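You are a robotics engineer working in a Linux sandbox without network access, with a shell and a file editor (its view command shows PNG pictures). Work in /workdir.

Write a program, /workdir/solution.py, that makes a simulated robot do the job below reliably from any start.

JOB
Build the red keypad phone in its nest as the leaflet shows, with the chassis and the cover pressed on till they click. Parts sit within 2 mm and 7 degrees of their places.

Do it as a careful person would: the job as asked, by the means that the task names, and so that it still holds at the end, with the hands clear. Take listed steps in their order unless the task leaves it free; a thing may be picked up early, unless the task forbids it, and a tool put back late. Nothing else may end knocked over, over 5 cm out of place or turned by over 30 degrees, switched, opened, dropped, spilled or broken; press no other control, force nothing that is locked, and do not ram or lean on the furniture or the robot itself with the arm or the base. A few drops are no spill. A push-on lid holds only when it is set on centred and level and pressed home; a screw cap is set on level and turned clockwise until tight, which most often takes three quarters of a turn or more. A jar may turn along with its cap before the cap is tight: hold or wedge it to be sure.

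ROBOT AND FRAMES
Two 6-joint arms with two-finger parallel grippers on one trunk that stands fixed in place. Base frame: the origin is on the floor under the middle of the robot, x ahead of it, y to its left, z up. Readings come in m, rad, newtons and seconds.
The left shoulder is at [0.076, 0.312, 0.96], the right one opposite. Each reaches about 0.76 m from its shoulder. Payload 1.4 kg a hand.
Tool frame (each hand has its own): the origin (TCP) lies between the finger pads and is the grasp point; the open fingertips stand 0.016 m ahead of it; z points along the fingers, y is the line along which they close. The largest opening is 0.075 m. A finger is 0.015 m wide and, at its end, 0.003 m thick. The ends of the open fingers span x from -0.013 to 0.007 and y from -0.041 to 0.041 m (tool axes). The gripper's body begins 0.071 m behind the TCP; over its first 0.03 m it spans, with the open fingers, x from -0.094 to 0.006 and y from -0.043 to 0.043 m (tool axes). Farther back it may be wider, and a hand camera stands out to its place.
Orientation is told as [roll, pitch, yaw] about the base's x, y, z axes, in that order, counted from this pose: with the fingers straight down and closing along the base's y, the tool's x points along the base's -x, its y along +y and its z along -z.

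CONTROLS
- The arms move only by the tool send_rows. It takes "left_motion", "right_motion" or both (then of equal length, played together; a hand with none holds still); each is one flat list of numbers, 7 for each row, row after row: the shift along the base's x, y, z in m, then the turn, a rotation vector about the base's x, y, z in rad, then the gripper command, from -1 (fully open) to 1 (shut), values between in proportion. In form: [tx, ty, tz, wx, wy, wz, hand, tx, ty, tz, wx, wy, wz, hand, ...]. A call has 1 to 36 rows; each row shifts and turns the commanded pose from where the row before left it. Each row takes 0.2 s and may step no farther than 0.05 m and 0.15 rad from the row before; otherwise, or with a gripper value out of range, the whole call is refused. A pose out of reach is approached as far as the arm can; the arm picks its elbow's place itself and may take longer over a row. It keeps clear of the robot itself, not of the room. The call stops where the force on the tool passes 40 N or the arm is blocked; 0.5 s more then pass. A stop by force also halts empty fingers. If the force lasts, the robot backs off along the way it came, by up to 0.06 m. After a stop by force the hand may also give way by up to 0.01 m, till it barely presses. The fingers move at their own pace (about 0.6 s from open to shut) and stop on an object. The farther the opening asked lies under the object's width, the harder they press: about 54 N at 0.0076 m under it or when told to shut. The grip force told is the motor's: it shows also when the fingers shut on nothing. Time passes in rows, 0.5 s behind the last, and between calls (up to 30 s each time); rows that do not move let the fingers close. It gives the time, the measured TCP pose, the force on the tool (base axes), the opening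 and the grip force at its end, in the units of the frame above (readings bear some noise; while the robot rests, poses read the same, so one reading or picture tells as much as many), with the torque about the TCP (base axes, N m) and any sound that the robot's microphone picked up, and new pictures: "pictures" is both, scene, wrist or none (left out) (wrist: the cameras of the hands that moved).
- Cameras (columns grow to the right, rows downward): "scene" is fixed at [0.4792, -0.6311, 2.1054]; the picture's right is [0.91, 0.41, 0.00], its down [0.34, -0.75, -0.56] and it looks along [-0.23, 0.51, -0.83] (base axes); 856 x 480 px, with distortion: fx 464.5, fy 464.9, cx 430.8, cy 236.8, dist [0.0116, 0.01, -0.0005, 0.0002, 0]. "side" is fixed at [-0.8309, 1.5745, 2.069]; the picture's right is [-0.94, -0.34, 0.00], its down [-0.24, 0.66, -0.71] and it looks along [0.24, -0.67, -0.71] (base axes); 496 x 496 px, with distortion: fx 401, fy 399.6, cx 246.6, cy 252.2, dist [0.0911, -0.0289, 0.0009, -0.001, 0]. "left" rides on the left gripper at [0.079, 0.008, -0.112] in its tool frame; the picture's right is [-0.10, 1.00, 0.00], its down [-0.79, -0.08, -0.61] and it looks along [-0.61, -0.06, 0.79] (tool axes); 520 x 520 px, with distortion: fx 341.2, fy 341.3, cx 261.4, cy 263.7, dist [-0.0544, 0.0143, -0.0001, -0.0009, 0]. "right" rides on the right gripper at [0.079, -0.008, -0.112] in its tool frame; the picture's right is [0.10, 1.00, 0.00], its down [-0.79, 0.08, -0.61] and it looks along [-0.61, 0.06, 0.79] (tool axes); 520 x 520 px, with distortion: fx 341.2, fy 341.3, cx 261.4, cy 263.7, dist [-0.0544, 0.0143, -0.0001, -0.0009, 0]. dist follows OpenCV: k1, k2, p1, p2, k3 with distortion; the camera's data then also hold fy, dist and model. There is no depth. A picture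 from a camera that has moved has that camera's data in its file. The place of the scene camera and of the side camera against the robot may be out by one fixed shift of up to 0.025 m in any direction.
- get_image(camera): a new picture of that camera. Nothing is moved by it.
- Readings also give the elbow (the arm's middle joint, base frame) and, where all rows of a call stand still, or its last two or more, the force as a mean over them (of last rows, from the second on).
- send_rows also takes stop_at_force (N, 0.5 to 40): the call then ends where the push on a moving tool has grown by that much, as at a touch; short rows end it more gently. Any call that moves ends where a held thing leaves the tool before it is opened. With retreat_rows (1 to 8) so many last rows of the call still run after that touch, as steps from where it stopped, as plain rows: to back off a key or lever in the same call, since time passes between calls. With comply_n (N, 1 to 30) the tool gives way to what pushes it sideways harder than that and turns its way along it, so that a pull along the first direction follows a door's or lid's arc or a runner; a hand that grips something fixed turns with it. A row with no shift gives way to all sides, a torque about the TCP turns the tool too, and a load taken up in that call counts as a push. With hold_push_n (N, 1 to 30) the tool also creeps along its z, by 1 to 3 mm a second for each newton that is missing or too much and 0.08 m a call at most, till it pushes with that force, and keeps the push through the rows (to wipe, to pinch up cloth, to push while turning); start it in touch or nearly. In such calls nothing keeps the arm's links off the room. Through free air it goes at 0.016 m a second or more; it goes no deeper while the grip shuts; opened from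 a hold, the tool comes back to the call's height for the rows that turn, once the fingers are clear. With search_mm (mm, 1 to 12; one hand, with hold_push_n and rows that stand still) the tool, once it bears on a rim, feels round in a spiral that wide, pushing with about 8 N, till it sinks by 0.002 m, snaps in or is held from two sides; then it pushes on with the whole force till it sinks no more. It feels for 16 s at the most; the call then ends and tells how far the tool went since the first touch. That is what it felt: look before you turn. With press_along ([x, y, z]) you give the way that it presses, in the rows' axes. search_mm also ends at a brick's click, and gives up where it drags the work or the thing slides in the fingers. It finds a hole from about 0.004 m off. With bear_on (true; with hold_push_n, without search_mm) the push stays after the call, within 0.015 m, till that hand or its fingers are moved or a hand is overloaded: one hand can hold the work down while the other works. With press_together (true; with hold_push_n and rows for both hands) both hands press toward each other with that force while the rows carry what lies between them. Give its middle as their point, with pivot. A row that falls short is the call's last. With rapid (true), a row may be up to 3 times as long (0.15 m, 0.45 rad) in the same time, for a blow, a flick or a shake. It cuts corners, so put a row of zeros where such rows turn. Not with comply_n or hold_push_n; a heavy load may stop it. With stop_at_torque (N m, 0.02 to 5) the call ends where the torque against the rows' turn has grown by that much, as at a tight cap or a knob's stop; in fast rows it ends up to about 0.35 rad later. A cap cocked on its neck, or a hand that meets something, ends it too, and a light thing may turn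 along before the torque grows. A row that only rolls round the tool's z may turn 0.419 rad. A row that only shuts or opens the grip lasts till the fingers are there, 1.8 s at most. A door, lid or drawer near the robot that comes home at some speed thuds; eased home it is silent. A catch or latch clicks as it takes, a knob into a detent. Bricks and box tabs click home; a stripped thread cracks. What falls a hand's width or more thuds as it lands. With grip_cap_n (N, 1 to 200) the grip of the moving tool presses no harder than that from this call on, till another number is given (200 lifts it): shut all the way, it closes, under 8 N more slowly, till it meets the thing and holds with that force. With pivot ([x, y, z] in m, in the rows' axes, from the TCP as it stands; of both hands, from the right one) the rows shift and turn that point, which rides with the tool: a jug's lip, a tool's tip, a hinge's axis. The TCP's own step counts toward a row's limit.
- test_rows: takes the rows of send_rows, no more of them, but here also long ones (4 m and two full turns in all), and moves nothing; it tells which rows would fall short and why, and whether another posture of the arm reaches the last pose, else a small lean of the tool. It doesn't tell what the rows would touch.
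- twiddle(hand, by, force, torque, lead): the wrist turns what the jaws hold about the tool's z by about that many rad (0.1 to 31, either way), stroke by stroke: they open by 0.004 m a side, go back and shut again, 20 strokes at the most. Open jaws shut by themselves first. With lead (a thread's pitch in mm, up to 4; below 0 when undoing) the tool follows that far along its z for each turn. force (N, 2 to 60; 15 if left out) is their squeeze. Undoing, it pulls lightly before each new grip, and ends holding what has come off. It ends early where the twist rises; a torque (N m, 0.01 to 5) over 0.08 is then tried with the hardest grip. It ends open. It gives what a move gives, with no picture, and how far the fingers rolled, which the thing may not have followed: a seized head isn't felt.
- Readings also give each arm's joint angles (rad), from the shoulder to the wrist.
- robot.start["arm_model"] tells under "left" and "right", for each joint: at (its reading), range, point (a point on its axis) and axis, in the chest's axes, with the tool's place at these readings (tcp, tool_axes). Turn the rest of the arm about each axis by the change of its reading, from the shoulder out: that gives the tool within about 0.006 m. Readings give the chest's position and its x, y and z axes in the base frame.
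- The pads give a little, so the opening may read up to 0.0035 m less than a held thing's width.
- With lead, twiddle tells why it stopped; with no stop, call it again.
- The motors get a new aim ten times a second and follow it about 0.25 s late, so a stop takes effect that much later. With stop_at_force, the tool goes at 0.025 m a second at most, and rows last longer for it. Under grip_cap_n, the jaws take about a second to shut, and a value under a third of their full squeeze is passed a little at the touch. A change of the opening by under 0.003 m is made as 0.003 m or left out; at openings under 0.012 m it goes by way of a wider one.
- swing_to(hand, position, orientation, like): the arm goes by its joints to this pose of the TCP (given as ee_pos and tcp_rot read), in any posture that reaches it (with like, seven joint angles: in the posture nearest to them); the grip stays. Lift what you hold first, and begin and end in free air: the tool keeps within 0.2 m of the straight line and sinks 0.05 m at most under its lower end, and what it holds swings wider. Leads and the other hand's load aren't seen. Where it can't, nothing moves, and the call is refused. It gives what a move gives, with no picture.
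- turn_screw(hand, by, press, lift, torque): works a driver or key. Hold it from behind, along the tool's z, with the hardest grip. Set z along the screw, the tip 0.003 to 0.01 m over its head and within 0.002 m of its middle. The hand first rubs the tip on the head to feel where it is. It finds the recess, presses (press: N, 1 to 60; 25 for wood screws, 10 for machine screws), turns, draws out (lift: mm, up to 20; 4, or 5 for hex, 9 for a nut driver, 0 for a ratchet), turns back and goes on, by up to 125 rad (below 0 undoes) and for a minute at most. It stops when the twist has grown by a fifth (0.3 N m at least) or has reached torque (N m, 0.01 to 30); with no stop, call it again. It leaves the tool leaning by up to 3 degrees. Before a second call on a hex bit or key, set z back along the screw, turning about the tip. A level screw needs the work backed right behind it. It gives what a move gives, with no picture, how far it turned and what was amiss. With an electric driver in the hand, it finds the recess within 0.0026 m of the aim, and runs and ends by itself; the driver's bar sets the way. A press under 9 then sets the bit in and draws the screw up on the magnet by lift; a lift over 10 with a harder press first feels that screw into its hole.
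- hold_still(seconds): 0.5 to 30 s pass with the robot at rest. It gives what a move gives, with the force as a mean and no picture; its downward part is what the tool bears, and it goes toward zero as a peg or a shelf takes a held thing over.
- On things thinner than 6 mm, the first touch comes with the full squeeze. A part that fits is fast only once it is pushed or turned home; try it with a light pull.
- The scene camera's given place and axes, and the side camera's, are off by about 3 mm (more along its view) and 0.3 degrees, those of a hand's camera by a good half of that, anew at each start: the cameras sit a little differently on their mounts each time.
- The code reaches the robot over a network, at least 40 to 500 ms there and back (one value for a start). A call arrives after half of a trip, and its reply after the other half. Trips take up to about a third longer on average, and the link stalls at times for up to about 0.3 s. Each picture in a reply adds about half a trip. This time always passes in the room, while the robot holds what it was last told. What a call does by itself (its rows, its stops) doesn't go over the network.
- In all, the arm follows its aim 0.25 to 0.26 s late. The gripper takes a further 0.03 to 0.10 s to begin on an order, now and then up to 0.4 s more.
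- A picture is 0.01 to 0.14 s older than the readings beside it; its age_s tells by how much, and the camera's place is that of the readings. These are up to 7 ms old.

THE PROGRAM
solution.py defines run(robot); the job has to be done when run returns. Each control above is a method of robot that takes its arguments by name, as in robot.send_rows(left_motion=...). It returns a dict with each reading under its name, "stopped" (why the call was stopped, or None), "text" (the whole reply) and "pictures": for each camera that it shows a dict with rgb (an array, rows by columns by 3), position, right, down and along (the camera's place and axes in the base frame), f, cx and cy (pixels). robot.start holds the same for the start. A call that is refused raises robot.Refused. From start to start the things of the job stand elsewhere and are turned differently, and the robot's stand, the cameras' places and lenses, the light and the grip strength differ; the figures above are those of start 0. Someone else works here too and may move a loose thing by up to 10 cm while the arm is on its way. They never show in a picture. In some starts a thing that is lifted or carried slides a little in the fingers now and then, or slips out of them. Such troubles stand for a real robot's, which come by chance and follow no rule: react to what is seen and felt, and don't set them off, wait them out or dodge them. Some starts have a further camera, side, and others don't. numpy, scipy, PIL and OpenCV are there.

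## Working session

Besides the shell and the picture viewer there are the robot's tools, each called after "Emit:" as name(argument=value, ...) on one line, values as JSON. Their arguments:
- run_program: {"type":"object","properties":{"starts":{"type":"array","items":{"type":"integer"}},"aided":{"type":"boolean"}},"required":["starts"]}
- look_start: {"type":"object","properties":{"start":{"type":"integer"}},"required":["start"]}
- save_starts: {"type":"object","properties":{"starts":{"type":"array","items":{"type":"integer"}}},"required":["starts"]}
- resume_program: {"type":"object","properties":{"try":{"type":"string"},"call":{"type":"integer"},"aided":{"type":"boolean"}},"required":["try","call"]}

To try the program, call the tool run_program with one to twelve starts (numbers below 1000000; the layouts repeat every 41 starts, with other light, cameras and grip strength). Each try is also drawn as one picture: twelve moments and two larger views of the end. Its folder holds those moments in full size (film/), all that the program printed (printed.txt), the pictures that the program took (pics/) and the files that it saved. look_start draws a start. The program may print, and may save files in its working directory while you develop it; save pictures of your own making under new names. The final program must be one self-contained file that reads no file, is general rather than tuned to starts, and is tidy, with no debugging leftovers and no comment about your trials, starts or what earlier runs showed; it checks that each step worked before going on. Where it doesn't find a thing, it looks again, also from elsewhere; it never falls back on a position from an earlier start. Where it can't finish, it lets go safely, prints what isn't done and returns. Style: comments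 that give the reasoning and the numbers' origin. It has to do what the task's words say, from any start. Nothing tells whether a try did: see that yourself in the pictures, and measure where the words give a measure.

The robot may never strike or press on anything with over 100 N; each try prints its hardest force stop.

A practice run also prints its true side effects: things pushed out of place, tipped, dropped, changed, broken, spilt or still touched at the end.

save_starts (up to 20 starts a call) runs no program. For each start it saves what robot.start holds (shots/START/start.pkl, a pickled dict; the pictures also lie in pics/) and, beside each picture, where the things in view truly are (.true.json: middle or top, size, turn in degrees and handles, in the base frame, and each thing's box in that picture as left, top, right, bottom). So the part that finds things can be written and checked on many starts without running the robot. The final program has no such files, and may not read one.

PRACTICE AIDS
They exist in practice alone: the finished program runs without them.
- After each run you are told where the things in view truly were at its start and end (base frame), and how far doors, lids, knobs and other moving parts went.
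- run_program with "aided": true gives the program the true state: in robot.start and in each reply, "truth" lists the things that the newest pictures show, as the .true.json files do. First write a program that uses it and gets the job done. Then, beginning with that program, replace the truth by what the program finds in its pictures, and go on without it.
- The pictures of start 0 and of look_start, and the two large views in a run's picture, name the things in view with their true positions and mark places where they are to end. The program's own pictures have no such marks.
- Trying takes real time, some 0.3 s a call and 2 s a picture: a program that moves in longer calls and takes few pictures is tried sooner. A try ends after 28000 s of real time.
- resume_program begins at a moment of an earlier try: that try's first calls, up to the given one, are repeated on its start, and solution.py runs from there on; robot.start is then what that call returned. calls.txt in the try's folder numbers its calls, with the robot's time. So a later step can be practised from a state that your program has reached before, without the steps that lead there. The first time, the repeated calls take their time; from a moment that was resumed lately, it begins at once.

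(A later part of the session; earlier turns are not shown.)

```bash
cd /workdir; cat src/40_arm.py src/50_world.py
```

```text
# -------------------------------------------------------------------- arms

DOWN = np.diag([-1.0, 1.0, -1.0])       # the tool's axes at roll = pitch = yaw = 0
JOINTS = [0, 1, 3, 4, 5, 6]             # the third of the seven readings is no joint
FULL_OPENING = 0.075
FINGER_END = 16.3                       # mm ahead of the TCP, where the fingertips touch
TRAVEL_Z = BENCH_Z + 0.065              # the TCP's height between places: the tips pass 20 mm over the phone
# How far a joint's command runs ahead before the joint follows (friction, and play in the base joint).
SLACK = np.array([6.0, 9.0, 5.5, 5.0, 4.5, 4.0]) * 1e-3
STEADY_BEND = 0.7                       # with its elbow straighter than this (rad) the hand wanders by some mm
MOST_LAG = 0.008                        # a command this far beyond an obstacle presses with about 4 N


class Trouble(Exception):
    """A step didn't work."""


class Stuck(Exception):
    """A step didn't work, and there is no other way to try it."""


class Lost(Trouble):
    """A thing is not where it was, or has left the fingers."""

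    def __init__(self, thing):
        super().__init__(f'the {thing.name} is not where it was')
        self.thing = thing


def tool_axes(yaw, lean=0.0):
    """Fingers down, closing along y at yaw 0, and leaning away from the camera about the closing axis."""
    return turn([0, 0, yaw]) @ turn([0, -lean, 0]) @ DOWN


def fingertip(axes):
    """From the TCP to where the shut fingers first touch a level top: their flat end, or its edge."""
    ends = np.array([[6, 0, FINGER_END], [-6.3, 0, FINGER_END]]) * MM @ axes.T
    return ends[ends[:, 2] < ends[:, 2].min() + 0.7 * MM].mean(0)


def raised(frame, height):
    return flat_pose(0, 0, height) @ frame


def line(start, end, pace, least=1):
    """Frames from start (left out) to end, at most pace metres and 0.12 rad apart."""
    shift, swing = end[:3, 3] - start[:3, 3], turn_of(end[:3, :3] @ start[:3, :3].T)
    count = max(least, int(np.ceil(max(np.linalg.norm(shift) / pace, np.linalg.norm(swing) / 0.12))))
    return [pose(turn(swing * share) @ start[:3, :3], start[:3, 3] + shift * share)
            for share in np.arange(1, count + 1) / count]


class Arm:
    """One arm: its kinematics, its readings, and where its hand truly is."""

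    def __init__(self, robot, side):
        self.robot, self.side = robot, side
        start, model = robot.start, robot.start['arm_model'][side]
        chest = pose(np.array(start['chest axes']).T, start['chest position'])
        self.zero, self.limits = np.array(model['at'])[JOINTS], np.array(model['range'])[JOINTS]
        self.pivots = apply(chest, np.array(model['point'])[JOINTS])
        axes = np.array(model['axis'])[JOINTS] @ chest[:3, :3].T
        self.axes = axes / np.linalg.norm(axes, axis=1, keepdims=True)
        self.tool = chest @ pose(nearest_turn(np.array(model['tool_axes']).T), model['tcp'])
        self.hand = Thing(side + ' hand', None, np.eye(4))
        self.error = np.zeros(6)
        self.note(start)
        picture = start['pictures'][side]
        lens = pose(nearest_turn(np.c_[picture['right'], picture['down'], picture['along']]), picture['position'])
        self.camera = Thing(side + ' camera', None, inverse(self.read) @ lens, SURE, self.hand)
        self.cast = np.zeros(3)
        self.aim, self.grip, self.strain = self.read, -1.0, np.zeros(6)
        self.load, self.load_width = None, 0.0

    def forward(self, joints):
        """The tool's frame at these joint angles, and its motion per joint (shift over turn)."""
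        frame, axes, pivots = np.eye(4), [], []
        for axis, pivot, rotation in zip(self.axes, self.pivots, turn(self.axes * (joints - self.zero)[:, None])):
            axes.append(frame[:3, :3] @ axis)
            pivots.append(apply(frame, pivot))
            frame = frame @ pose(rotation, pivot - rotation @ pivot)
        frame = frame @ self.tool
        return frame, np.c_[np.cross(axes, frame[:3, 3] - pivots), axes].T

    def solve(self, frame):
        """The joint angles for a tool frame, elbow up, or None if it is out of reach."""
        joints = np.array([0, 0.7, 1.4, 0.8, np.pi / 2, 0])
        heading = np.arctan2(*(frame[:2, 3] - self.pivots[0, :2])[::-1])
        joints[0] = heading * self.axes[0, 2]
        rest = self.forward(joints)
        joints[5] = wrapped(yaw_of(frame) - yaw_of(rest[0])) * np.sign(rest[1][5, 5])
        for _ in range(25):
            now, motion = self.forward(joints)
            miss = np.r_[frame[:3, 3] - now[:3, 3], turn_of(frame[:3, :3] @ now[:3, :3].T)]
            if np.abs(miss).max() < 1e-5:
                return joints
            step = motion.T @ np.linalg.solve(motion @ motion.T + 1e-6 * np.eye(6), miss)
            joints = np.clip(joints + step * min(1, 0.5 / np.abs(step).max()), *self.limits.T)
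        return None

    def room(self, frame, bend=STEADY_BEND):
        """How far (rad) the joints stay from their limits and the elbow from this bend, at a true pose."""
        joints = self.solve(self.read_of(frame))
        if joints is None:
            return -1.0
        return min((joints - self.limits[:, 0]).min(), (self.limits[:, 1] - joints).min(), (joints[2] - bend) / 2)

    # The hand's error against its reading is nearly constant in the upright plane of the arm.

    def plane(self, frame):
        return turn([0, 0, np.arctan2(*(frame[:2, 3] - self.pivots[0, :2])[::-1])])

    def true_of(self, read, sign=1):
        plane, error = self.plane(read), sign * self.error
        return pose(turn(plane @ error[3:]) @ read[:3, :3], read[:3, 3] + plane @ error[:3])

    def read_of(self, true):
        return self.true_of(true, -1)

    def learn_error(self, read):
        plane, true = self.plane(read), self.hand.place
        self.error = np.r_[(true[:3, 3] - read[:3, 3]) @ plane, turn_of(true[:3, :3] @ read[:3, :3].T) @ plane]

    def note(self, reply):
        self.reply, self.opening = reply, reply[self.side + '_opening']
        self.joints = np.array(reply[self.side + '_joint angles'])[JOINTS]
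        self.read = pose(Rotation.from_euler('xyz', reply[self.side + '_tcp_rot']).as_matrix() @ DOWN,
                         reply[self.side + '_ee_pos'])
        self.hand.place = self.true_of(self.read)

    def rows(self, aims):
        """The rows that lead through these frames, and the frame that they end at."""
        rows, end = [], self.aim
        for aim in aims:
            # The robot takes rows to 0.1 mm, so the running sum is kept of the rounded ones.
            row = np.round(np.r_[aim[:3, 3] - end[:3, 3], turn_of(aim[:3, :3] @ end[:3, :3].T)], 4)
            end = pose(turn(row[3:]) @ end[:3, :3], end[:3, 3] + row[:3])
            rows += row.tolist() + [self.grip]
        return {self.side + '_motion': rows}, end

    def send(self, aims, opening=None, **options):
        """Command these frames, one a row, and return the last reply."""
        if opening is not None:
            self.grip = float(np.clip(1 - 2 * opening / FULL_OPENING, -1, 1))
        for first in range(0, len(aims), 36):
            rows, end = self.rows(aims[first:first + 36])
            reply = self.robot.send_rows(**{**rows, 'pictures': 'wrist' if first + 36 >= len(aims) else 'none', **options})
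            self.note(reply)
            halted = reply['stopped'] or 'out of reach' in reply['text']
            self.aim, self.strain = (self.read, np.zeros(6)) if halted else (end, self.strain)
            # The pads give by up to 3.5 mm; fingers that come closer, or as close as told, are empty.
            empty = max(self.load_width - 4 * MM, (1 - self.grip) / 2 * FULL_OPENING + 0.5 * MM)
            if self.load and ('left the tool' in reply['text'] or self.opening < empty):
                part, self.load = self.load, None
                part.put(part.frame, SURE)
                raise Lost(part)
            if halted:
                # The arm was still moving then, so the picture and the readings don't agree.
                self.reply = {**reply, 'pictures': {}}
                break
        return reply

    def clears_body(self, *targets):
        """Whether the robot lets the arm go to these true poses, and 8 mm nearer to its trunk."""
        aims, joints = [], self.joints
        for target in targets:
            inward = target[:3, 3] * [-1, -1, 0]
            end = self.solve(self.read_of(flat_pose(*0.008 * inward / np.linalg.norm(inward)) @ target))
            if end is None:
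                return False
            aims += [self.forward(joints + (end - joints) * share)[0] for share in (1 / 3, 2 / 3, 1)]
            joints = end
        return 'body' not in self.robot.test_rows(**self.rows(aims)[0])['text']

    def view(self):
        if self.side not in self.reply['pictures']:
            self.fingers(None, 1)
        picture = self.reply['pictures'].get(self.side) or self.robot.get_image(camera=self.side)['pictures'][self.side]
        view = View(picture, self.camera, self.opening)
        view.cast, view.read = self.cast, self.read
        return view

    def route(self, target):
        """Frames up to the travel height, across by the joints, and down to the true pose target."""
        end = self.read_of(target)
        if np.linalg.norm(step_between(self.aim, end) * [1, 1, 0, 0.03, 0.03, 0.03]) < 0.02:
            return line(self.aim, end, 0.02)
        level = TRAVEL_Z - self.error[2]
        up, over = (raised(frame, max(0, level - frame[2, 3])) for frame in (self.aim, end))
        first, last = self.solve(up), self.solve(over)
        if first is None:
            up, first = self.aim, self.joints
        if last is None:
            raise Trouble('it is out of reach')
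        count = int(max(np.linalg.norm(over[:3, 3] - up[:3, 3]) / 0.036,
                        (np.abs(last - first) @ [1, 0, 0.3, 0.5, 0.5, 1]) / 0.125)) + 2
        frames = line(self.aim, up, 0.015) if up[2, 3] > self.aim[2, 3] else []
        for share in np.arange(1, count + 1) / count:
            frame = self.forward(first + (last - first) * share)[0]
            frame = raised(frame, max(0, level - frame[2, 3]))
            frames += line(frames[-1] if frames else self.aim, frame, 0.045)
        return frames + (line(over, end, 0.015, 2) if over[2, 3] > end[2, 3] else [])

    def travel(self, target, opening=None, straight=False, **options):
        """Go to the true pose target: by way of the travel height, or straight."""
        aims = line(self.aim, self.read_of(target), 0.025) if straight else self.route(target)
        before, after = (self.solve(frame) for frame in ([self.aim] + aims)[-2:])
        self.strain = np.zeros(6) if before is None or after is None else np.clip((after - before) / SLACK / 2, -1, 1)
        return self.send(aims + aims[-1:], opening, **options)

    def adjust(self, target, opening=None, **options):
        """A small move of the hand to the true pose target.

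        A joint that is to move against the way it is strained gets its slack added, so that
        all joints set off together and the hand goes straight.
        """
        lag = np.clip(self.aim[:3, 3] - self.read[:3, 3], -MOST_LAG, MOST_LAG)
        frames = pose(self.aim[:3, :3], self.read[:3, 3] + lag), self.read_of(target), self.read
        commanded, wanted, now = joints = [self.solve(frame) for frame in frames]
        if any(angles is None for angles in joints):
            return self.send(line(self.aim, self.read_of(target), 0.01, 2), opening, **options)
        way = wanted - now
        want = np.tanh(way / 0.002)
        taken_up = 0.7 * (want - self.strain) * np.abs(want)
        self.strain = self.strain + taken_up / 0.7
        start = commanded + taken_up * SLACK
        count = 1 + int(np.linalg.norm(target[:3, 3] - self.hand.place[:3, 3]) / 0.004 + np.abs(way).max() / 0.08)
        aims = [self.forward(start + way * share)[0] for share in np.arange(1, count + 1) / count]
        # A picture is a little older than the readings, so the hand rests for a row before one.
        return self.send(aims + aims[-1:] * ('pictures' not in options), opening, **options)

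    def miss(self, target):
        """How far (mm) the hand is from a true pose: along and across its jaws, and in height."""
        off = self.hand.place[:3, 3] - target[:3, 3]
        across = target[:3, 1]
        return np.array([off @ np.cross(across, [0, 0, -1]), off @ across, off[2]]) / MM

    def creep(self, target, opening=None):
        """One small step toward the true pose target.

        Each new aim leaves the soft arm some 0.5 mm off at random. Correcting that in full would
        only add to it, so a step makes up for less than half of the miss, and for 1.5 mm at most.
        """
        shift, swing = 0.4 * (target - self.hand.place)[:3, 3], 0.4 * turn_of(target[:3, :3] @ self.hand.place[:3, :3].T)
        shift[:2] /= max(1, np.linalg.norm(shift[:2]) / (1.5 * MM))
        lag = np.clip((self.aim - self.read)[:3, 3] + shift, -MOST_LAG, MOST_LAG)
        self.send([pose(turn(swing) @ self.aim[:3, :3], self.read[:3, 3] + lag)], opening, pictures='none')

    def reach(self, target, within, tries=12):
        """Move until the readings put the hand within so many mm of the target."""
        for number in range(tries):
            if np.linalg.norm(step_between(self.hand.place, target) / UNITS) > (5 if number else 2.5):
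                self.adjust(target, pictures='none')
            else:
                self.creep(target)
            if (np.abs(self.miss(target)) < within).all():
                break

    def settle(self, target, opening, within, least):
        """The same in at least so many steps, with the fingers working by 3 mm at about this opening.

        Moving fingers shake the joints loose, and the hand then sinks or rises by up to 3 mm to
        where it is in balance. So that is done now, and not when they close on a part.
        """
        for number in range(1, 30):
            self.creep(target, opening + 3.2 * MM * (self.opening < opening + 1.6 * MM))
            if number >= least and (np.abs(self.miss(target)) < within).all():
                break

    def shove(self, target, tries=5):
        """Slide the hand, which bears lightly on something, to the target's x and y, or till it sinks.

        Friction holds it at first; each try adds what is missing to the command, till it gives.
        """
        level = self.hand.place[2, 3]
        for _ in range(tries):
            self.adjust(raised(target, self.hand.place[2, 3] - 0.3 * MM - target[2, 3]), pictures='none')
            if self.hand.place[2, 3] < level - 1.2 * MM or np.abs(self.miss(target)[:2]).max() < 0.35:
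                break

    def rise(self, height, **options):
        return self.adjust(raised(self.hand.place, height), **options)

    def relax(self):
        """Take the strain off the joints, so that none breaks loose later."""
        self.strain = np.zeros(6)
        self.send([self.read], pictures='none')

    def fingers(self, opening, rows, **options):
        return self.send([self.aim] * rows, opening, **options)


# --------------------------------------------------------------- the bench

BENCH_AREA = (0.14, 0.76, -0.52, 0.52)
# Where a hand's camera looks from when it searches: x, y (for the left hand), z and lean.
LOOKOUTS = [(0.24, 0.22, 1.0, -5), (0.36, 0.2, 1.0, 0), (0.46, 0.24, 0.92, 0), (0.52, 0.33, 0.92, 14),
            (0.48, 0.15, 0.91, 15), (0.24, 0.05, 0.97, -5), (0.26, 0.38, 0.97, -5), (0.36, 0.05, 0.93, 6)]
PARKED = (0.27, 0.4, 0.95)
ON_RISER = (0.2, 0.2, 0.05, 0.1, 0.1, 0.3)
LYING = (0, 0, 1.5, 2, 2, 0)            # on the bench, on a mat, or aslant on its edge
FALLEN = (3, 3, 1, 5, 5, 8)
# Where a lost part is sought from: metres ahead and aside of its last place, and the hand's turn.
SEARCH = [(0, 0, 0), (0.07, 0, 0), (-0.07, 0, 0), (0, 0.08, 50), (0, -0.08, -50), (0, 0, 80), (0, 0, -80)]


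def is_large(part):
    return part.shape.size.max() > 0.1


class World:
    """What is known of the things on the bench, and the looking that keeps it true."""

    def __init__(self, robot):
        self.arms = {side: Arm(robot, side) for side in ('left', 'right')}
        self.things = {name: Thing(name, shape, flat_pose(0, 0, BENCH_Z)) for name, shape in SHAPES.items()}
        for mat, kit in KITS.items():
            for name, spot in kit.items():
                self[name].put(flat_pose(*np.array([*spot, RISER_TOP[mat]]) * MM), ON_RISER, self[mat])
        self.known, self.fixes = [], {}

    def __getitem__(self, name):
        return self.things[name]

    def group(self, host):
        """The host and all that it carries."""
        return sorted((thing for thing in self.things.values() if host in thing.chain()), key=lambda thing: thing is not host)

    def park(self, arm):
        x, y, z = PARKED
        arm.travel(pose(tool_axes(0), [x, y * np.sign(arm.pivots[0, 1]), z]), pictures='none')

    def lookout(self, arm, number):
        x, y, z, lean = LOOKOUTS[number]
        arm.travel(pose(tool_axes(0, lean * DEG), [x, y * np.sign(arm.pivots[0, 1]), z]), FULL_OPENING)
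        return arm.view()

    def survey(self):
        """Find the mats, the nest, the chassis and the cover."""
        views = []
        for side, arm in self.arms.items():
            self.make_way(arm)
            mine = [self.lookout(arm, number) for number in range(3)]
            settle_camera(mine)
            arm.cast = colour_cast(mine)
            for view in mine:
                view.cast = arm.cast
            self.find(self[side + ' mat'], [(arm, view) for view in mine[:2]], [arm], first=True)
            self.square_up(arm, self[side + ' mat'], mine)
            views += [(arm, view) for view in mine]
        for name in ('nest', 'chassis', 'battery cover'):
            self.find(self[name], views, list(self.arms.values())[::-1])

    def square_up(self, arm, mat, views):
        """One picture can't tell a turned mat from a turned hand; the hand's way over the mat can."""
        seen = []
        for view in views:
            if self.fix(arm, mat, view, 0.7):
                seen.append((arm.hand.place, view.read))
        if len(seen) > 1:
            true, read = (np.array([complex(*frame[:2, 3]) for frame in frames]) for frames in zip(*seen))
            angle = np.angle(np.vdot(true - true.mean(), read - read.mean()))
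            shift = read.mean() - true.mean() * np.exp(1j * angle)
            change = flat_pose(shift.real, shift.imag, 0, angle)
            mat.put(change @ mat.place, SURE)
            arm.hand.place = change @ seen[-1][0]
            arm.learn_error(seen[-1][1])
        arm.note(arm.reply)

    def make_way(self, arm):
        """Park the other arm if it is on this side of its shoulder."""
        for other in self.arms.values():
            if other is not arm and (other.read[1, 3] * np.sign(other.pivots[0, 1]) < 0.33 or other.read[2, 3] < 0.9):
                self.park(other)

    def find(self, thing, views, arms, first=False):
        """Search the views for the thing, and then new ones from the other lookouts."""
        if self.spot(thing, views, BENCH_AREA, first):
            return
        for number in list(range(3, len(LOOKOUTS))) + [2, 1, 0]:
            for arm in arms:
                self.make_way(arm)
                if self.spot(thing, [(arm, self.lookout(arm, number))], BENCH_AREA, first):
                    return
        raise Trouble(f'the {thing.name} is not to be seen')

    def spot(self, thing, views, area, first=False):
        """Put a loose thing where the views show it best; False if none shows it well."""
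        group = self.group(thing)
        others = [other for other in self.known if other not in group]
        cell = np.clip(np.hypot(*thing.shape.size[:2]) / 45, 1 * MM, 5 * MM)
        trials = []
        for arm, view in views:
            arm.hand.put(arm.true_of(view.read), SURE)
            thing.put(flat_pose(0, 0, BENCH_Z), SURE)
            found = sightings(view, group, others, area, cell)
            trials += [(score, place, arm, view) for score, place in found]
        best = None
        for _, place, arm, view in sorted(trials, key=lambda trial: -trial[0])[:2 if first else 6]:
            for half_turn in (0,) if first else (0, np.pi):
                # Before its first fix a hand's tilt is some degrees out; only then is it fitted too.
                arm.hand.put(arm.true_of(view.read), (5, 5, 5, 4, 4, 2) if first else (0, 0, 2, 0.3, 0.3, 0))
                lying = (1.5, 1.5, 1.5) if thing.name not in (*KITS, 'nest') else (0, 0, 0)
                thing.put(place @ flat_pose(0, 0, lying[0] * MM, half_turn), (40, 40, *lying, 15))
                edges = fit(view, group + others, [arm.hand, thing], (12, 9, 6, 4, 3, 2), group)
                share, count = edges.agreement() if edges else (0, 0)
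                merit = share ** 2 * np.sqrt(count)
                note('spot', thing.name, arm.side, thing.place[:3, 3], yaw_of(thing.place) / DEG, share, count)
                if share > 0.6 and count > 30 and (best is None or merit > best[0]):
                    best = merit, thing.place, arm, view, arm.hand.place
        if best is not None:
            _, place, arm, view, arm.hand.place = best
            thing.put(place, SURE if thing.name in (*KITS, 'nest') else LYING)
            self.known = others + group
            if first:
                arm.learn_error(view.read)
        for arm, _ in views:
            arm.note(arm.reply)
        return best is not None

    def refind(self, arm, part):
        """Search round its last place for a part that has slipped or been moved, and then all over."""
        last = part.frame
        self.known = [thing for thing in self.known if thing is not part]
        heading = np.arctan2(*(last[:2, 3] - arm.pivots[0, :2])[::-1])
        # From this height the smallest part is some 15 px long and the view covers 9 cm to each side.
        height = 0.09 + 0.8 * part.shape.size.max()
        for ahead, aside, swing in SEARCH:
            middle = apply(flat_pose(*last[:2, 3], BENCH_Z, heading), [ahead, aside, 0])
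            frames = [pose(axes, middle - axes[:, 2] * height)
                      for axes in (tool_axes(heading + swing * DEG, lean * DEG) for lean in (0, 15, -15, 30, 45))]
            frames = [frame for frame in frames if arm.room(frame, 0.3) > 0.05]
            if frames:
                arm.travel(frames[0], FULL_OPENING)
                if self.make_out(arm, part, last, middle, 0.12):
                    return
        for number in range(len(LOOKOUTS)):
            for arm in self.arms.values():
                self.make_way(arm)
                self.lookout(arm, number)
                if self.make_out(arm, part, last, arm.hand.place[:3, 3], 0.2):
                    return
        raise Trouble(f'the {part.name} is not to be seen')

    def set_apart(self, part, frame):
        """A large part on the bench is a root of its own: it shows enough edges to fix a hand by."""
        part.put(frame, LYING)
        self.fixes = {key: fix for key, fix in self.fixes.items() if part.name not in key}

    def nearest_root(self, point):
        def distance(root):
            beyond = np.abs(apply(inverse(root.frame), point)[:2]) - root.shape.size[:2] / 2
            return np.linalg.norm(np.maximum(beyond, 0))

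        root = min((self[name] for name in ('nest', *KITS)), key=distance)
        return root, distance(root)

    def make_out(self, arm, part, last, middle, span):
        """Seek the part in the newest picture, lying on whatever is there; False if it doesn't show."""
        view, others = arm.view(), self.known
        self.fix(arm, self.nearest_root(middle)[0], view, 0.6)
        eye, top = arm.camera.frame[:3, 3], [0, 0, part.shape.high[0, 2]]
        part.put(flat_pose(0, 0, BENCH_Z + 0.007), SURE)
        area = np.repeat(middle[:2], 2) + [-span, span, -span, span]
        cell = np.clip(np.hypot(*part.shape.size[:2]) / 45, 1 * MM, 5 * MM)
        best = None
        for score, seen in sightings(view, [part], others, area, cell, 4):
            ray = apply(seen, top) - eye
            for quarter in range(4):
                place = seen @ flat_pose(0, 0, 0, quarter * np.pi / 2)
                for _ in range(3):
                    # The part is where the ray to its top meets the height that it would lie at.
                    place = rested(others, part, place)
                    place[:3, 3] += eye + ray * (apply(place, top)[2] - eye[2]) / ray[2] - apply(place, top)
                for reaches in ((8, 6, 4, 3), (3.01, 2)):
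                    part.put(place, FALLEN)
                    edges = fit(view, others + [part], [part], reaches, [part])
                    place = rested(others, part, part.place)
                share = edges.agreement()[0] if edges else 0
                alike = resemblance(view, others + [part], part)
                # A part that looks the same both ways round has most likely kept its turn.
                merit = share * alike * (1 + 0.06 * np.cos(yaw_of(part.place) - yaw_of(last)))
                note('make out', part.name, score, part.place[:3, 3] / MM, yaw_of(part.place) / DEG, share, alike)
                if share > 0.45 and alike > 0.35 and (best is None or merit > best[0]):
                    best = merit, part.place
        if best is not None:
            root, distance = self.nearest_root(best[1][:3, 3])
            if is_large(part) and distance > 0:
                self.set_apart(part, best[1])
            else:
                part.lay(best[1], FALLEN, root)
            self.known = others + [part]
        record(self, arm, part, view, None)
        return best is not None

    def attend(self, arm, root):
        """Take up the hand's error as it was last seen at this root."""
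        if (arm.side, root.name) in self.fixes:
            arm.error = self.fixes[arm.side, root.name][1]
            arm.note(arm.reply)

    def look(self, arm, root, part=None):
        """Fix the hand, what it holds and what the root carries by the newest picture."""
        last = self.fixes.get((arm.side, root.name))
        moved = step_between(last[0], arm.read) if last else np.ones(6)
        edges = self.fix(arm, root, arm.view(), min(1, np.linalg.norm(moved[:3]) / 0.4 + np.linalg.norm(moved[3:]) / 6), part)
        if edges is None:
            self.fixes.pop((arm.side, root.name), None)
            raise Lost(root)
        arm.learn_error(arm.read)
        self.fixes[arm.side, root.name] = arm.read, arm.error
        return edges

    def fix(self, arm, root, view, far, part=None):
        """Fit a view; far (0 to 1) tells how far the hand has come since its error was last seen."""
        hand, lens = arm.hand, arm.camera.place
        ground = [thing for thing in self.known if root in thing.chain()]
        tracked = ground + [thing for thing in self.known if hand in thing.chain()]
        if part is not root and part in ground:
            ground.remove(part)
        start = arm.true_of(view.read)

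        def attempts():
            """Ever wider searches (far, turn of the camera), as long as the best fit is a poor one."""
            yield far, np.zeros(3)
            for wide, enough in [(far, 0.6 if far < 0.1 else 0.8)] + [(1, 0.55)] * int(far < 0.7):
                if share < enough:
                    hand.place = start
                    yield from ((wide, swing) for swing in camera_turns(view, self.known, (4 + 4 * wide) * DEG, ground, 2))

        merit, share, place, doubt = 30, 0, None, None
        for wide, swing in attempts():
            hand.put(start, np.repeat([1.5 + 9 * wide, 0.25 + wide], 3))
            hand.place = start @ lens @ pose(turn(swing), np.zeros(3)) @ inverse(lens)
            edges = fit(view, self.known, [hand], (9, 6, 4, 3), ground)
            agreed, count = edges.agreement() if edges else (0, 0)
            # A freer hand fits a little better in any case, so it has to fit clearly better.
            if count / (1.25 if wide > far else 1) > merit:
                merit, share, place, doubt = count / (1.25 if wide > far else 1), agreed, hand.place, hand.doubt
        if share < 0.4:
            hand.place = start
            record(self, arm, root, view, None)
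            return None
        hand.place, hand.doubt = place, doubt
        if part is not None and part is not root:
            slide_to_fit([view], self.known, part)
        edges = fit(view, self.known, [hand] + [thing for thing in tracked if thing.doubt.any()], (3.01, 2.5, 2), tracked)
        record(self, arm, root, view, edges)
        return edges
```

```bash
cd /workdir; cat src/70_job.py
```

```text
# ----------------------------------------------------------------- the job

SEATED = (0.3, 0.3, 0, 0, 0, 0.4)       # a part has some play in its seat, and so has the phone in the nest
SIDES = ((1, 0), (-1, 0), (0, 1), (0, -1))
PECKS = 6
CLICK_PUSH = 34                         # N: push fits take up to 30 N, and the robot stops itself at 40


class Job:
    """Picking, placing and pressing, each checked by the hand's camera."""

    def __init__(self, robot):
        self.world, self.grip = World(robot), None

    def seat_of(self, step):
        return self.world[step.host].frame @ flat_pose(*np.array(step.seat) * MM)

    def miss_of(self, step):
        """The part's place against its seat: shifts in mm and turns in degrees."""
        return step_between(self.seat_of(step), self.world[step.part].frame) / UNITS

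    def pick(self, step, grip, exact):
        """Take the part; if exact, only at the grip's height."""
        world, arm, part = self.world, grip.arm, self.world[step.part]
        root = part.chain()[-1]

        def look():
            edges = world.look(arm, root, part)
            share, alike = edges.agreement(part)[0], resemblance(edges.view, world.known, part)
            note('pick ', arm.miss(part.frame @ grip.hold), edges.agreement(part), alike)
            if share < 0.3 or alike < 0.25:
                raise Lost(part)

        world.make_way(arm)
        world.attend(arm, root)
        opening = min(grip.width + 0.012, FULL_OPENING)
        arm.travel(raised(part.frame @ grip.hold, 0.025), opening)
        look()
        arm.adjust(raised(part.frame @ grip.hold, part.shape.high[0, 2] + 0.002))
        look()
        thin, narrow = step.tip < 0, min(grip.width + 5 * MM, FULL_OPENING - 3.3 * MM)
        for attempt in range(6):
            if exact:
                arm.reach(part.frame @ grip.hold, (2, 1.2, 2))
                for least in (5, 2, 2):
                    arm.settle(part.frame @ grip.hold, narrow, (1.2, 1.0, 0.7), least)
                    look()
                    if (np.abs(arm.miss(part.frame @ grip.hold)) < (2.2, 2, 1.3)).all():
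                        break
                if (np.abs(arm.miss(part.frame @ grip.hold)) > 4).any():
                    break
            else:
                # Where the ground is near, the fingertips simply go down till they meet it.
                for _ in range(3):
                    arm.reach(raised(part.frame @ grip.hold, -(2.5 + attempt) * MM), (1.2, 1.4, 0.5), 6)
                    arm.relax()
                    look()
                    if np.abs(arm.miss(part.frame @ grip.hold)[:2]).max() < 2.2:
                        break
            # Fingers that shut all the way can flip a thin part, so they stop 3 mm short of its width.
            arm.fingers(grip.width - 3 * MM if thin else 0, 6, grip_cap_n=step.squeeze)
            # The jaws centre the part between them; a thin one often jumps up with one edge as they touch.
            held, lying = inverse(arm.hand.place) @ part.frame, part.place
            held[1, 3] = 0
            doubt = (0.3, 1.5, 1, 8, 1, 1) if thin else np.maximum(part.doubt / UNITS, (1, 1, 0.1, 1, 1, 2))
            part.lay(arm.hand.place @ held, doubt, part.host)
            edges = world.look(arm, root, part)
            held = inverse(arm.hand.place) @ part.frame
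            off = step_between(inverse(grip.hold), held) / UNITS
            slant = abs(step_between(lying, part.place)[3]) * grip.width / MM if thin else 0
            note('held ', off, 'slant', slant, edges.agreement(part), 'opening', (arm.opening - grip.width) / MM, arm.reply[arm.side + '_grip_force'], truth(part))
            # Too high, the fingers hold too little of it; too low, they stand on the walls of its seat.
            level = min(-1.0, step.tip + 0.6) < off[2] - slant / 2 < (1.6 - min(0, step.tip + 1.6)) + 0.1 * attempt
            if -(2 if thin else 3.8) * MM < arm.opening - grip.width < 2 * MM and slant < 2.2 + 0.5 * attempt and (level or not exact):
                held[1, 3] = 0
                part.put(held, (0.2, 1, 0.2, 3, 2, 2) if grip.yaw % 180 else (1, 0.2, 0.2, 2, 3, 2), arm.hand)
                arm.load, arm.load_width = part, arm.opening
                return
            arm.fingers(narrow if exact else opening, 3)
            part.put(lying if thin else part.place, (1, 1, 0.1, 0.1, 0.1, 2) if exact else doubt, part.host)
            look()
        raise Trouble(f'the fingers get no hold on the {part.name}')

    def let_go(self, arm, place, doubt, host):
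        """Open the fingers a little and rise clear of the part."""
        part, arm.load = arm.load, None
        part.lay(place, doubt, host)
        arm.fingers(arm.load_width + 0.0055, 3, pictures='none')
        arm.rise(0.018, pictures='none')

    def set_down(self, arm, stage):
        """Leave the held part on the bench by the nest, for another grip."""
        world, part, nest = self.world, arm.load, self.world['nest']
        world.attend(arm, nest)
        arm.travel(raised(stage, 0.018) @ inverse(part.place))
        # The hand may hide the nest here; it can do without, as the bench is found by touch.
        with suppress(Lost):
            world.look(arm, nest, part)
        for depth in np.arange(3, 16, 3) * MM:
            arm.adjust(raised(stage, -depth) @ inverse(part.place), pictures='none')
            note('stage', step_between(stage, part.frame) / UNITS, truth(part))
            if part.frame[2, 3] > BENCH_Z - depth + 2.5 * MM:
                break
        arm.relax()
        self.let_go(arm, flat_pose(*part.frame[:2, 3], BENCH_Z, yaw_of(part.frame)), (2, 2, 0.3, 0.3, 0.3, 5), nest)
        arm.fingers(min(arm.opening + 0.02, FULL_OPENING), 2)
        if is_large(part):
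            world.set_apart(part, part.frame)
        else:
            edges = world.look(arm, nest, part)
            note('staged', step_between(part.expected, part.place) / UNITS, edges.agreement(part), truth(part))
            part.put(part.place, (1.5, 1.5, 0.1, 0.1, 0.1, 3), nest)

    def insert(self, step, arm):
        """Lower the held part into its seat and let go; True if it was seen to sink in.

        The soft arm comes down up to 1 mm off its aim, and a pocket has 0.6 mm of play. So a part
        that lands on the wall is slid toward the middle, and if it doesn't sink, lifted and lowered anew.
        """
        world, part, nest = self.world, arm.load, self.world['nest']

        def goal(height):
            return raised(self.seat_of(step), height * MM) @ inverse(part.place)

        def look(word):
            edges = world.look(arm, nest, part)
            note(word, self.miss_of(step), 'slid', step_between(part.expected, part.place) / UNITS, edges.agreement(part), truth(part))
            return self.miss_of(step)

        def is_in(miss):
            # If it rests true to its seat yet high, the fingertips are on the wall and it will drop in.
            aside = np.abs(miss[:2]).max()
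            turned = abs(miss[5]) * DEG * part.shape.size.max() / 2 / MM
            return (miss[2] < step.wall / 2 + 0.2 and aside < 1.4) or (aside + turned / 2 < 0.45 and miss[2] < step.wall + 2)

        world.attend(arm, nest)
        arm.travel(goal(18))
        look('over ')
        for _ in range(PECKS):
            for _ in range(3):
                arm.reach(goal(step.wall + 2.5 - min(step.tip, 0)), (0.5, 0.5, 1.0), 20)
                if np.abs(look('hover')[:2]).max() < 1.2:
                    break
            arm.adjust(goal(-1))
            miss = look('down ')
            for _ in range(2):
                if not is_in(miss) and np.abs(miss[:2]).max() < 2.5:
                    arm.shove(goal(0))
                    miss = look('slide')
            if is_in(miss):
                break
        arm.relax()
        self.let_go(arm, raised(part.frame, -miss[2] * MM), (1, 1, 0.1, 0.1, 0.1, 2), world[step.host])
        return miss[2] < step.wall / 2 + 0.2

    def drop_in(self, step, arm):
        """Hold the card just over its holder and let it fall the last 4 mm: the fingers don't fit in."""
        world, part, nest = self.world, arm.load, self.world['nest']

        def goal(clearance):
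            hand = self.seat_of(step) @ inverse(part.place)
            tips = apply(hand, [[x * 6 * MM, y * arm.opening / 2, FINGER_END * MM] for x in (-1, 1) for y in (-1, 1)])
            return raised(hand, self.seat_of(step)[2, 3] + (step.wall + clearance) * MM - tips[:, 2].min())

        world.attend(arm, nest)
        arm.travel(goal(14))
        world.look(arm, nest, part)
        arm.reach(goal(3), (1, 1, 1), 2)
        # The holder leaves 0.5 mm of play, and the hand comes to rest that near in one step of ten.
        for within in np.linspace(0.3, 0.8, 14):
            world.look(arm, nest, part)
            miss = self.miss_of(step)
            note('hover', miss, arm.miss(goal(1.6)), 'slid', step_between(part.expected, part.place) / UNITS, truth(part))
            if np.abs(miss[:2]).max() < within + 0.05 and abs(miss[5]) < 3 * within and arm.miss(goal(1.6))[2] < 2:
                break
            arm.reach(goal(1.6), (within, within, 1.5), 80)
        self.let_go(arm, raised(part.frame, -miss[2] * MM), (1, 1, 0.1, 0.1, 0.1, 2), world[step.host])

    def side_views(self, step, grip):
        """Two views of a seat, 0.1 m apart: one alone can't tell a raised part from a shifted one."""
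        world, arm, part, views = self.world, grip.arm, self.world[step.part], []

        def aside(offset):
            return self.seat_of(step) @ flat_pose(0, 0, 0.018, grip.yaw * DEG) @ flat_pose(0.01, offset, 0, -grip.yaw * DEG) @ grip.hold

        offsets = [0] + [offset for offset in np.linspace(-0.08, 0.08, 17) if arm.room(aside(offset)) > 0.01]
        low, high = min(offsets), max(offsets)
        world.make_way(arm)
        world.attend(arm, world['nest'])
        for offset in (max(low, min(-0.05, high - 0.1)), min(high, max(0.05, low + 0.1))):
            arm.travel(aside(offset), straight=np.linalg.norm(step_between(arm.hand.place, aside(offset))) < 0.2)
            views.append(world.look(arm, world['nest'], part).view.pin(part.host))
        return views

    def is_seated(self, step, views, sank):
        """Tell whether the part lies flat in its seat, or aslant on one of the walls."""
        world, part, seat = self.world, self.world[step.part], flat_pose(*np.array(step.seat) * MM)
        size, wall = part.shape.size[:2], step.wall * MM
        ways = [seat] + [nudged(seat, np.r_[1.3 * MM * np.array(side), wall / 2, np.arcsin(wall / size[::-1] * [side[1], -side[0]]), 0])
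                         for side in SIDES]
        trials = []
        for number, way in enumerate(ways):
            part.put(way, (1, 1, 0.4, *(0.8 * MM / size[::-1] / DEG), 3), part.host)
            slide_to_fit(views, world.known, part)
            found = fit_views(views, world.known, [part], (3.01, 2.5, 2), [part], 0.6)
            # A part that was seen to sink in most likely lies flat, so a slant has to fit clearly better.
            favour = (0.15 if sank else 0.03) * (number == 0)
            trials.append((np.mean([edges.agreement(part, 0.6)[0] for edges in found] or 0) + favour, part.place))
        share, place = max(trials, key=lambda trial: trial[0])
        part.put(place, (1.5, 1.5, 0.7, 3, 3, 4), part.host)
        miss, alike = self.miss_of(step), max(resemblance(view, world.known, part) for view in views)
        # How high its highest corner is, less the 0.3 degrees that a fit's tilt may be out.
        lift = miss[2] + np.maximum(np.abs(miss[[4, 3]]) - 0.3, 0) * DEG @ size / 2 / MM
        note('rest ', miss, 'lift', lift, np.array([trial[0] for trial in trials]) * 10, alike, truth(part))
        if share < 0.3 or alike < 0.25:
            raise Lost(part)
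        if lift > 0.55 * step.wall or np.abs(miss[:2]).max() > 1.6 or abs(miss[5]) > 6:
            return False
        part.put(seat @ flat_pose(*miss[:2] * MM, 0, miss[5] * DEG), SEATED, part.host)
        return True

    def touch(self, arm, axes, point):
        """Shut the fingers and set their tips lightly on a point; returns the hand's pose for it."""
        nest = self.world['nest']
        spot = inverse(nest.frame) @ pose(axes, point - fingertip(axes))
        arm.travel(raised(nest.frame @ spot, 0.014), straight=True, pictures='none')
        arm.fingers(0, 6, grip_cap_n=20)
        self.world.look(arm, nest)
        arm.reach(raised(nest.frame @ spot, 0.003), (1.2, 1.2, 1.5))
        arm.adjust(raised(nest.frame @ spot, -0.002), pictures='none')
        note('touch', arm.miss(nest.frame @ spot))
        return nest.frame @ spot

    def nudge(self, step, arm, side):
        """Push a part that lies aslant on a wall off it; side (x, y) tells which. False if out of reach.

        A fingertip on its top would slide sooner than the part, and an upright finger would stop
        at the wall. Leaning, the fingers' flat ends make a ramp that reaches over the wall.
        """
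        world, part, nest = self.world, self.world[step.part], self.world['nest']
        half, heading = np.abs(side) @ part.shape.size[:2] / 2, np.arctan2(-side[1], -side[0])
        # The ramp's foot goes 2 mm lower than the raised edge, so the ramp meets it 5.5 mm ahead.
        level = part.shape.high[0, 2] + (step.wall - 2) * MM
        start = half + (max(0, self.miss_of(step)[:2] @ side) + 8) * MM

        def ramp(axes, distance, height=0.0):
            return self.seat_of(step) @ pose(axes, [*np.multiply(side, distance), level + height] - fingertip(axes))

        ways = [(other, axes) for other in world.arms.values()
                for axes in (tool_axes(heading, 20 * DEG), tool_axes(heading + np.pi, -20 * DEG))]
        rooms = [min(0.15, *(other.room(ramp(axes, distance, height), 0.4) for distance, height in ((start, 0.045), (0, 0))))
                 for other, axes in ways]
        if max(rooms) < 0.03:
            return False
        arm, axes = ways[np.argmax([room + 0.05 * (room > 0.03 and way[0] is arm) for room, way in zip(rooms, ways)])]
        world.make_way(arm)
        world.attend(arm, nest)
        arm.travel(ramp(axes, start, 0.016), np.clip(np.abs(side[::-1]) @ part.shape.size[:2] - 0.005, 0, 0.03))
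        world.look(arm, nest)
        arm.reach(ramp(axes, start, 0.004), (1.5, 1.5, 1.5))
        arm.fingers(None, 1)
        world.look(arm, nest)
        arm.reach(ramp(axes, start), (1.2, 0.9, 0.7), 20)
        note('ramp', np.array(side), arm.side, arm.miss(ramp(axes, start)), truth(part))
        for _ in range(12):
            arm.creep(ramp(axes, half - 0.002))
            note('  at ', step_between(ramp(axes, half), arm.hand.place)[3:] / DEG, arm.miss(ramp(axes, half)), np.array(arm.reply[arm.side + '_force']))
            if abs(arm.miss(ramp(axes, half - 0.002))[0]) < 3:
                break
        arm.relax()
        arm.adjust(ramp(axes, start, 0.005), pictures='none')
        arm.rise(0.018, pictures='none')
        return True

    def press(self, step, grip):
        """Press the middle of a part with the shut fingertips, harder and harder, till it clicks."""
        arm, part = grip.arm, self.world[step.part]
        for along in (-2.7, -30, 30):
            self.touch(arm, (part.frame @ grip.hold)[:3, :3], apply(part.frame, [along * MM, 0, part.shape.size[2]]))
            start, push, clicked = arm.aim, 0, False
            while not clicked and push < CLICK_PUSH and start[2, 3] - arm.aim[2, 3] < 0.14:
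                # The arm gives about 2 mm for each newton, so these steps come up to the push from below.
                deeper = raised(arm.aim, -np.clip((CLICK_PUSH + 1 - push) * 1.5 * MM, 0.004, 0.016))
                reply = arm.send(line(arm.aim, deeper, 0.008) + [deeper] * 2, pictures='none')
                clicked = any(sound in reply['text'] for sound in ('snap', 'click'))
                push = np.inf if reply['stopped'] else reply[arm.side + '_force'][2]
                note('push ', push, (start - arm.aim)[2, 3] / MM)
            arm.send(line(arm.aim, raised(start, 0.025), 0.02), pictures='none')
            arm.strain = np.zeros(6)
            if clicked:
                arm.fingers(FULL_OPENING, 3)
                part.put(raised(part.place, -0.7 * MM), (0.5, 0.5, 0.5, 0, 0, 0.5), part.host)
                self.world.look(arm, self.world['nest'], part)
                note('pressed', self.miss_of(step), truth(part))
                part.put(part.place, SURE, part.host)
                return
        raise Trouble(f'the {part.name} does not click')

    def fit_part(self, step, failed):
        """One try at bringing a part from where it lies into its seat; True if it lies there afterwards."""
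        self.grip, stage = plan(self.world, step, self.seat_of(step), failed)
        grip = self.grip
        note('grip', *name_of(grip), 'direct' if stage is None else 'staged')
        failed.append(name_of(grip))
        # Fingers that go down too far beside a part on a riser or on the phone would take that along.
        part = self.world[step.part]
        self.pick(step, grip, exact=stage is None or crowding(self.world, part, grip) < -1.5)
        failed.clear()
        if stage is not None:
            self.set_down(grip.arm, stage)
            return False
        sank = (self.drop_in if step.part == 'test card' else self.insert)(step, grip.arm)
        # A thin part can't be taken out again, so nudging is all that can be done for it.
        tried = []
        for nudges_left in reversed(range(3 if step.tip > 0 else 9)):
            if self.is_seated(step, self.side_views(step, grip), sank):
                return True
            if nudges_left:
                # It is on the wall that it is shifted toward and that it rises toward.
                miss = self.miss_of(step)
                toward = miss[:2] + np.array([-miss[4], miss[3]]) * DEG * part.shape.size[:2] / (step.wall * MM)
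                for side in sorted(SIDES, key=lambda side: 0.5 * tried.count(side) - toward @ side):
                    tried.append(side)
                    if self.nudge(step, grip.arm, side):
                        break
        if step.tip < 0:
            raise Stuck(f'the {step.part} does not go into its seat')
        return False

    def unload(self, arm):
        if arm.load:
            self.set_down(arm, min(stages(self.world, arm.load), key=lambda stage: awkwardness(self.grip, stage)))

    def recover(self, step, trouble):
        """Get the hand clear and empty, and find again what was lost."""
        world, arm = self.world, self.grip.arm
        note('TROUBLE', trouble, truth(world[step.part]))
        self.unload(arm)
        arm.rise(0.02, pictures='none')
        if isinstance(trouble, Lost) and trouble.thing.name in KITS:
            world.find(trouble.thing, [], [arm])
        if isinstance(trouble, Lost) and trouble.thing is world[step.part]:
            world.refind(arm, trouble.thing)

    def assemble(self, step):
        failed, trouble, self.grip = [], None, None
        for _ in range(10):
            try:
                if trouble:
                    self.recover(step, trouble)
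                trouble = None
                if self.fit_part(step, failed):
                    break
            except Trouble as new_trouble:
                if self.grip is None or trouble and not isinstance(new_trouble, Lost):
                    raise
                trouble = new_trouble
        else:
            raise Trouble(f'the {step.part} does not go into its seat')
        if step.part in CLICKING:
            self.press(step, self.grip)

    def withdraw(self):
        """Leave nothing in the fingers, and take both hands away from the work."""
        world = self.world
        for arm in world.arms.values():
            with suppress(Trouble):
                self.unload(arm)
        for arm in world.arms.values():
            with suppress(Trouble):
                world.make_way(arm)
```

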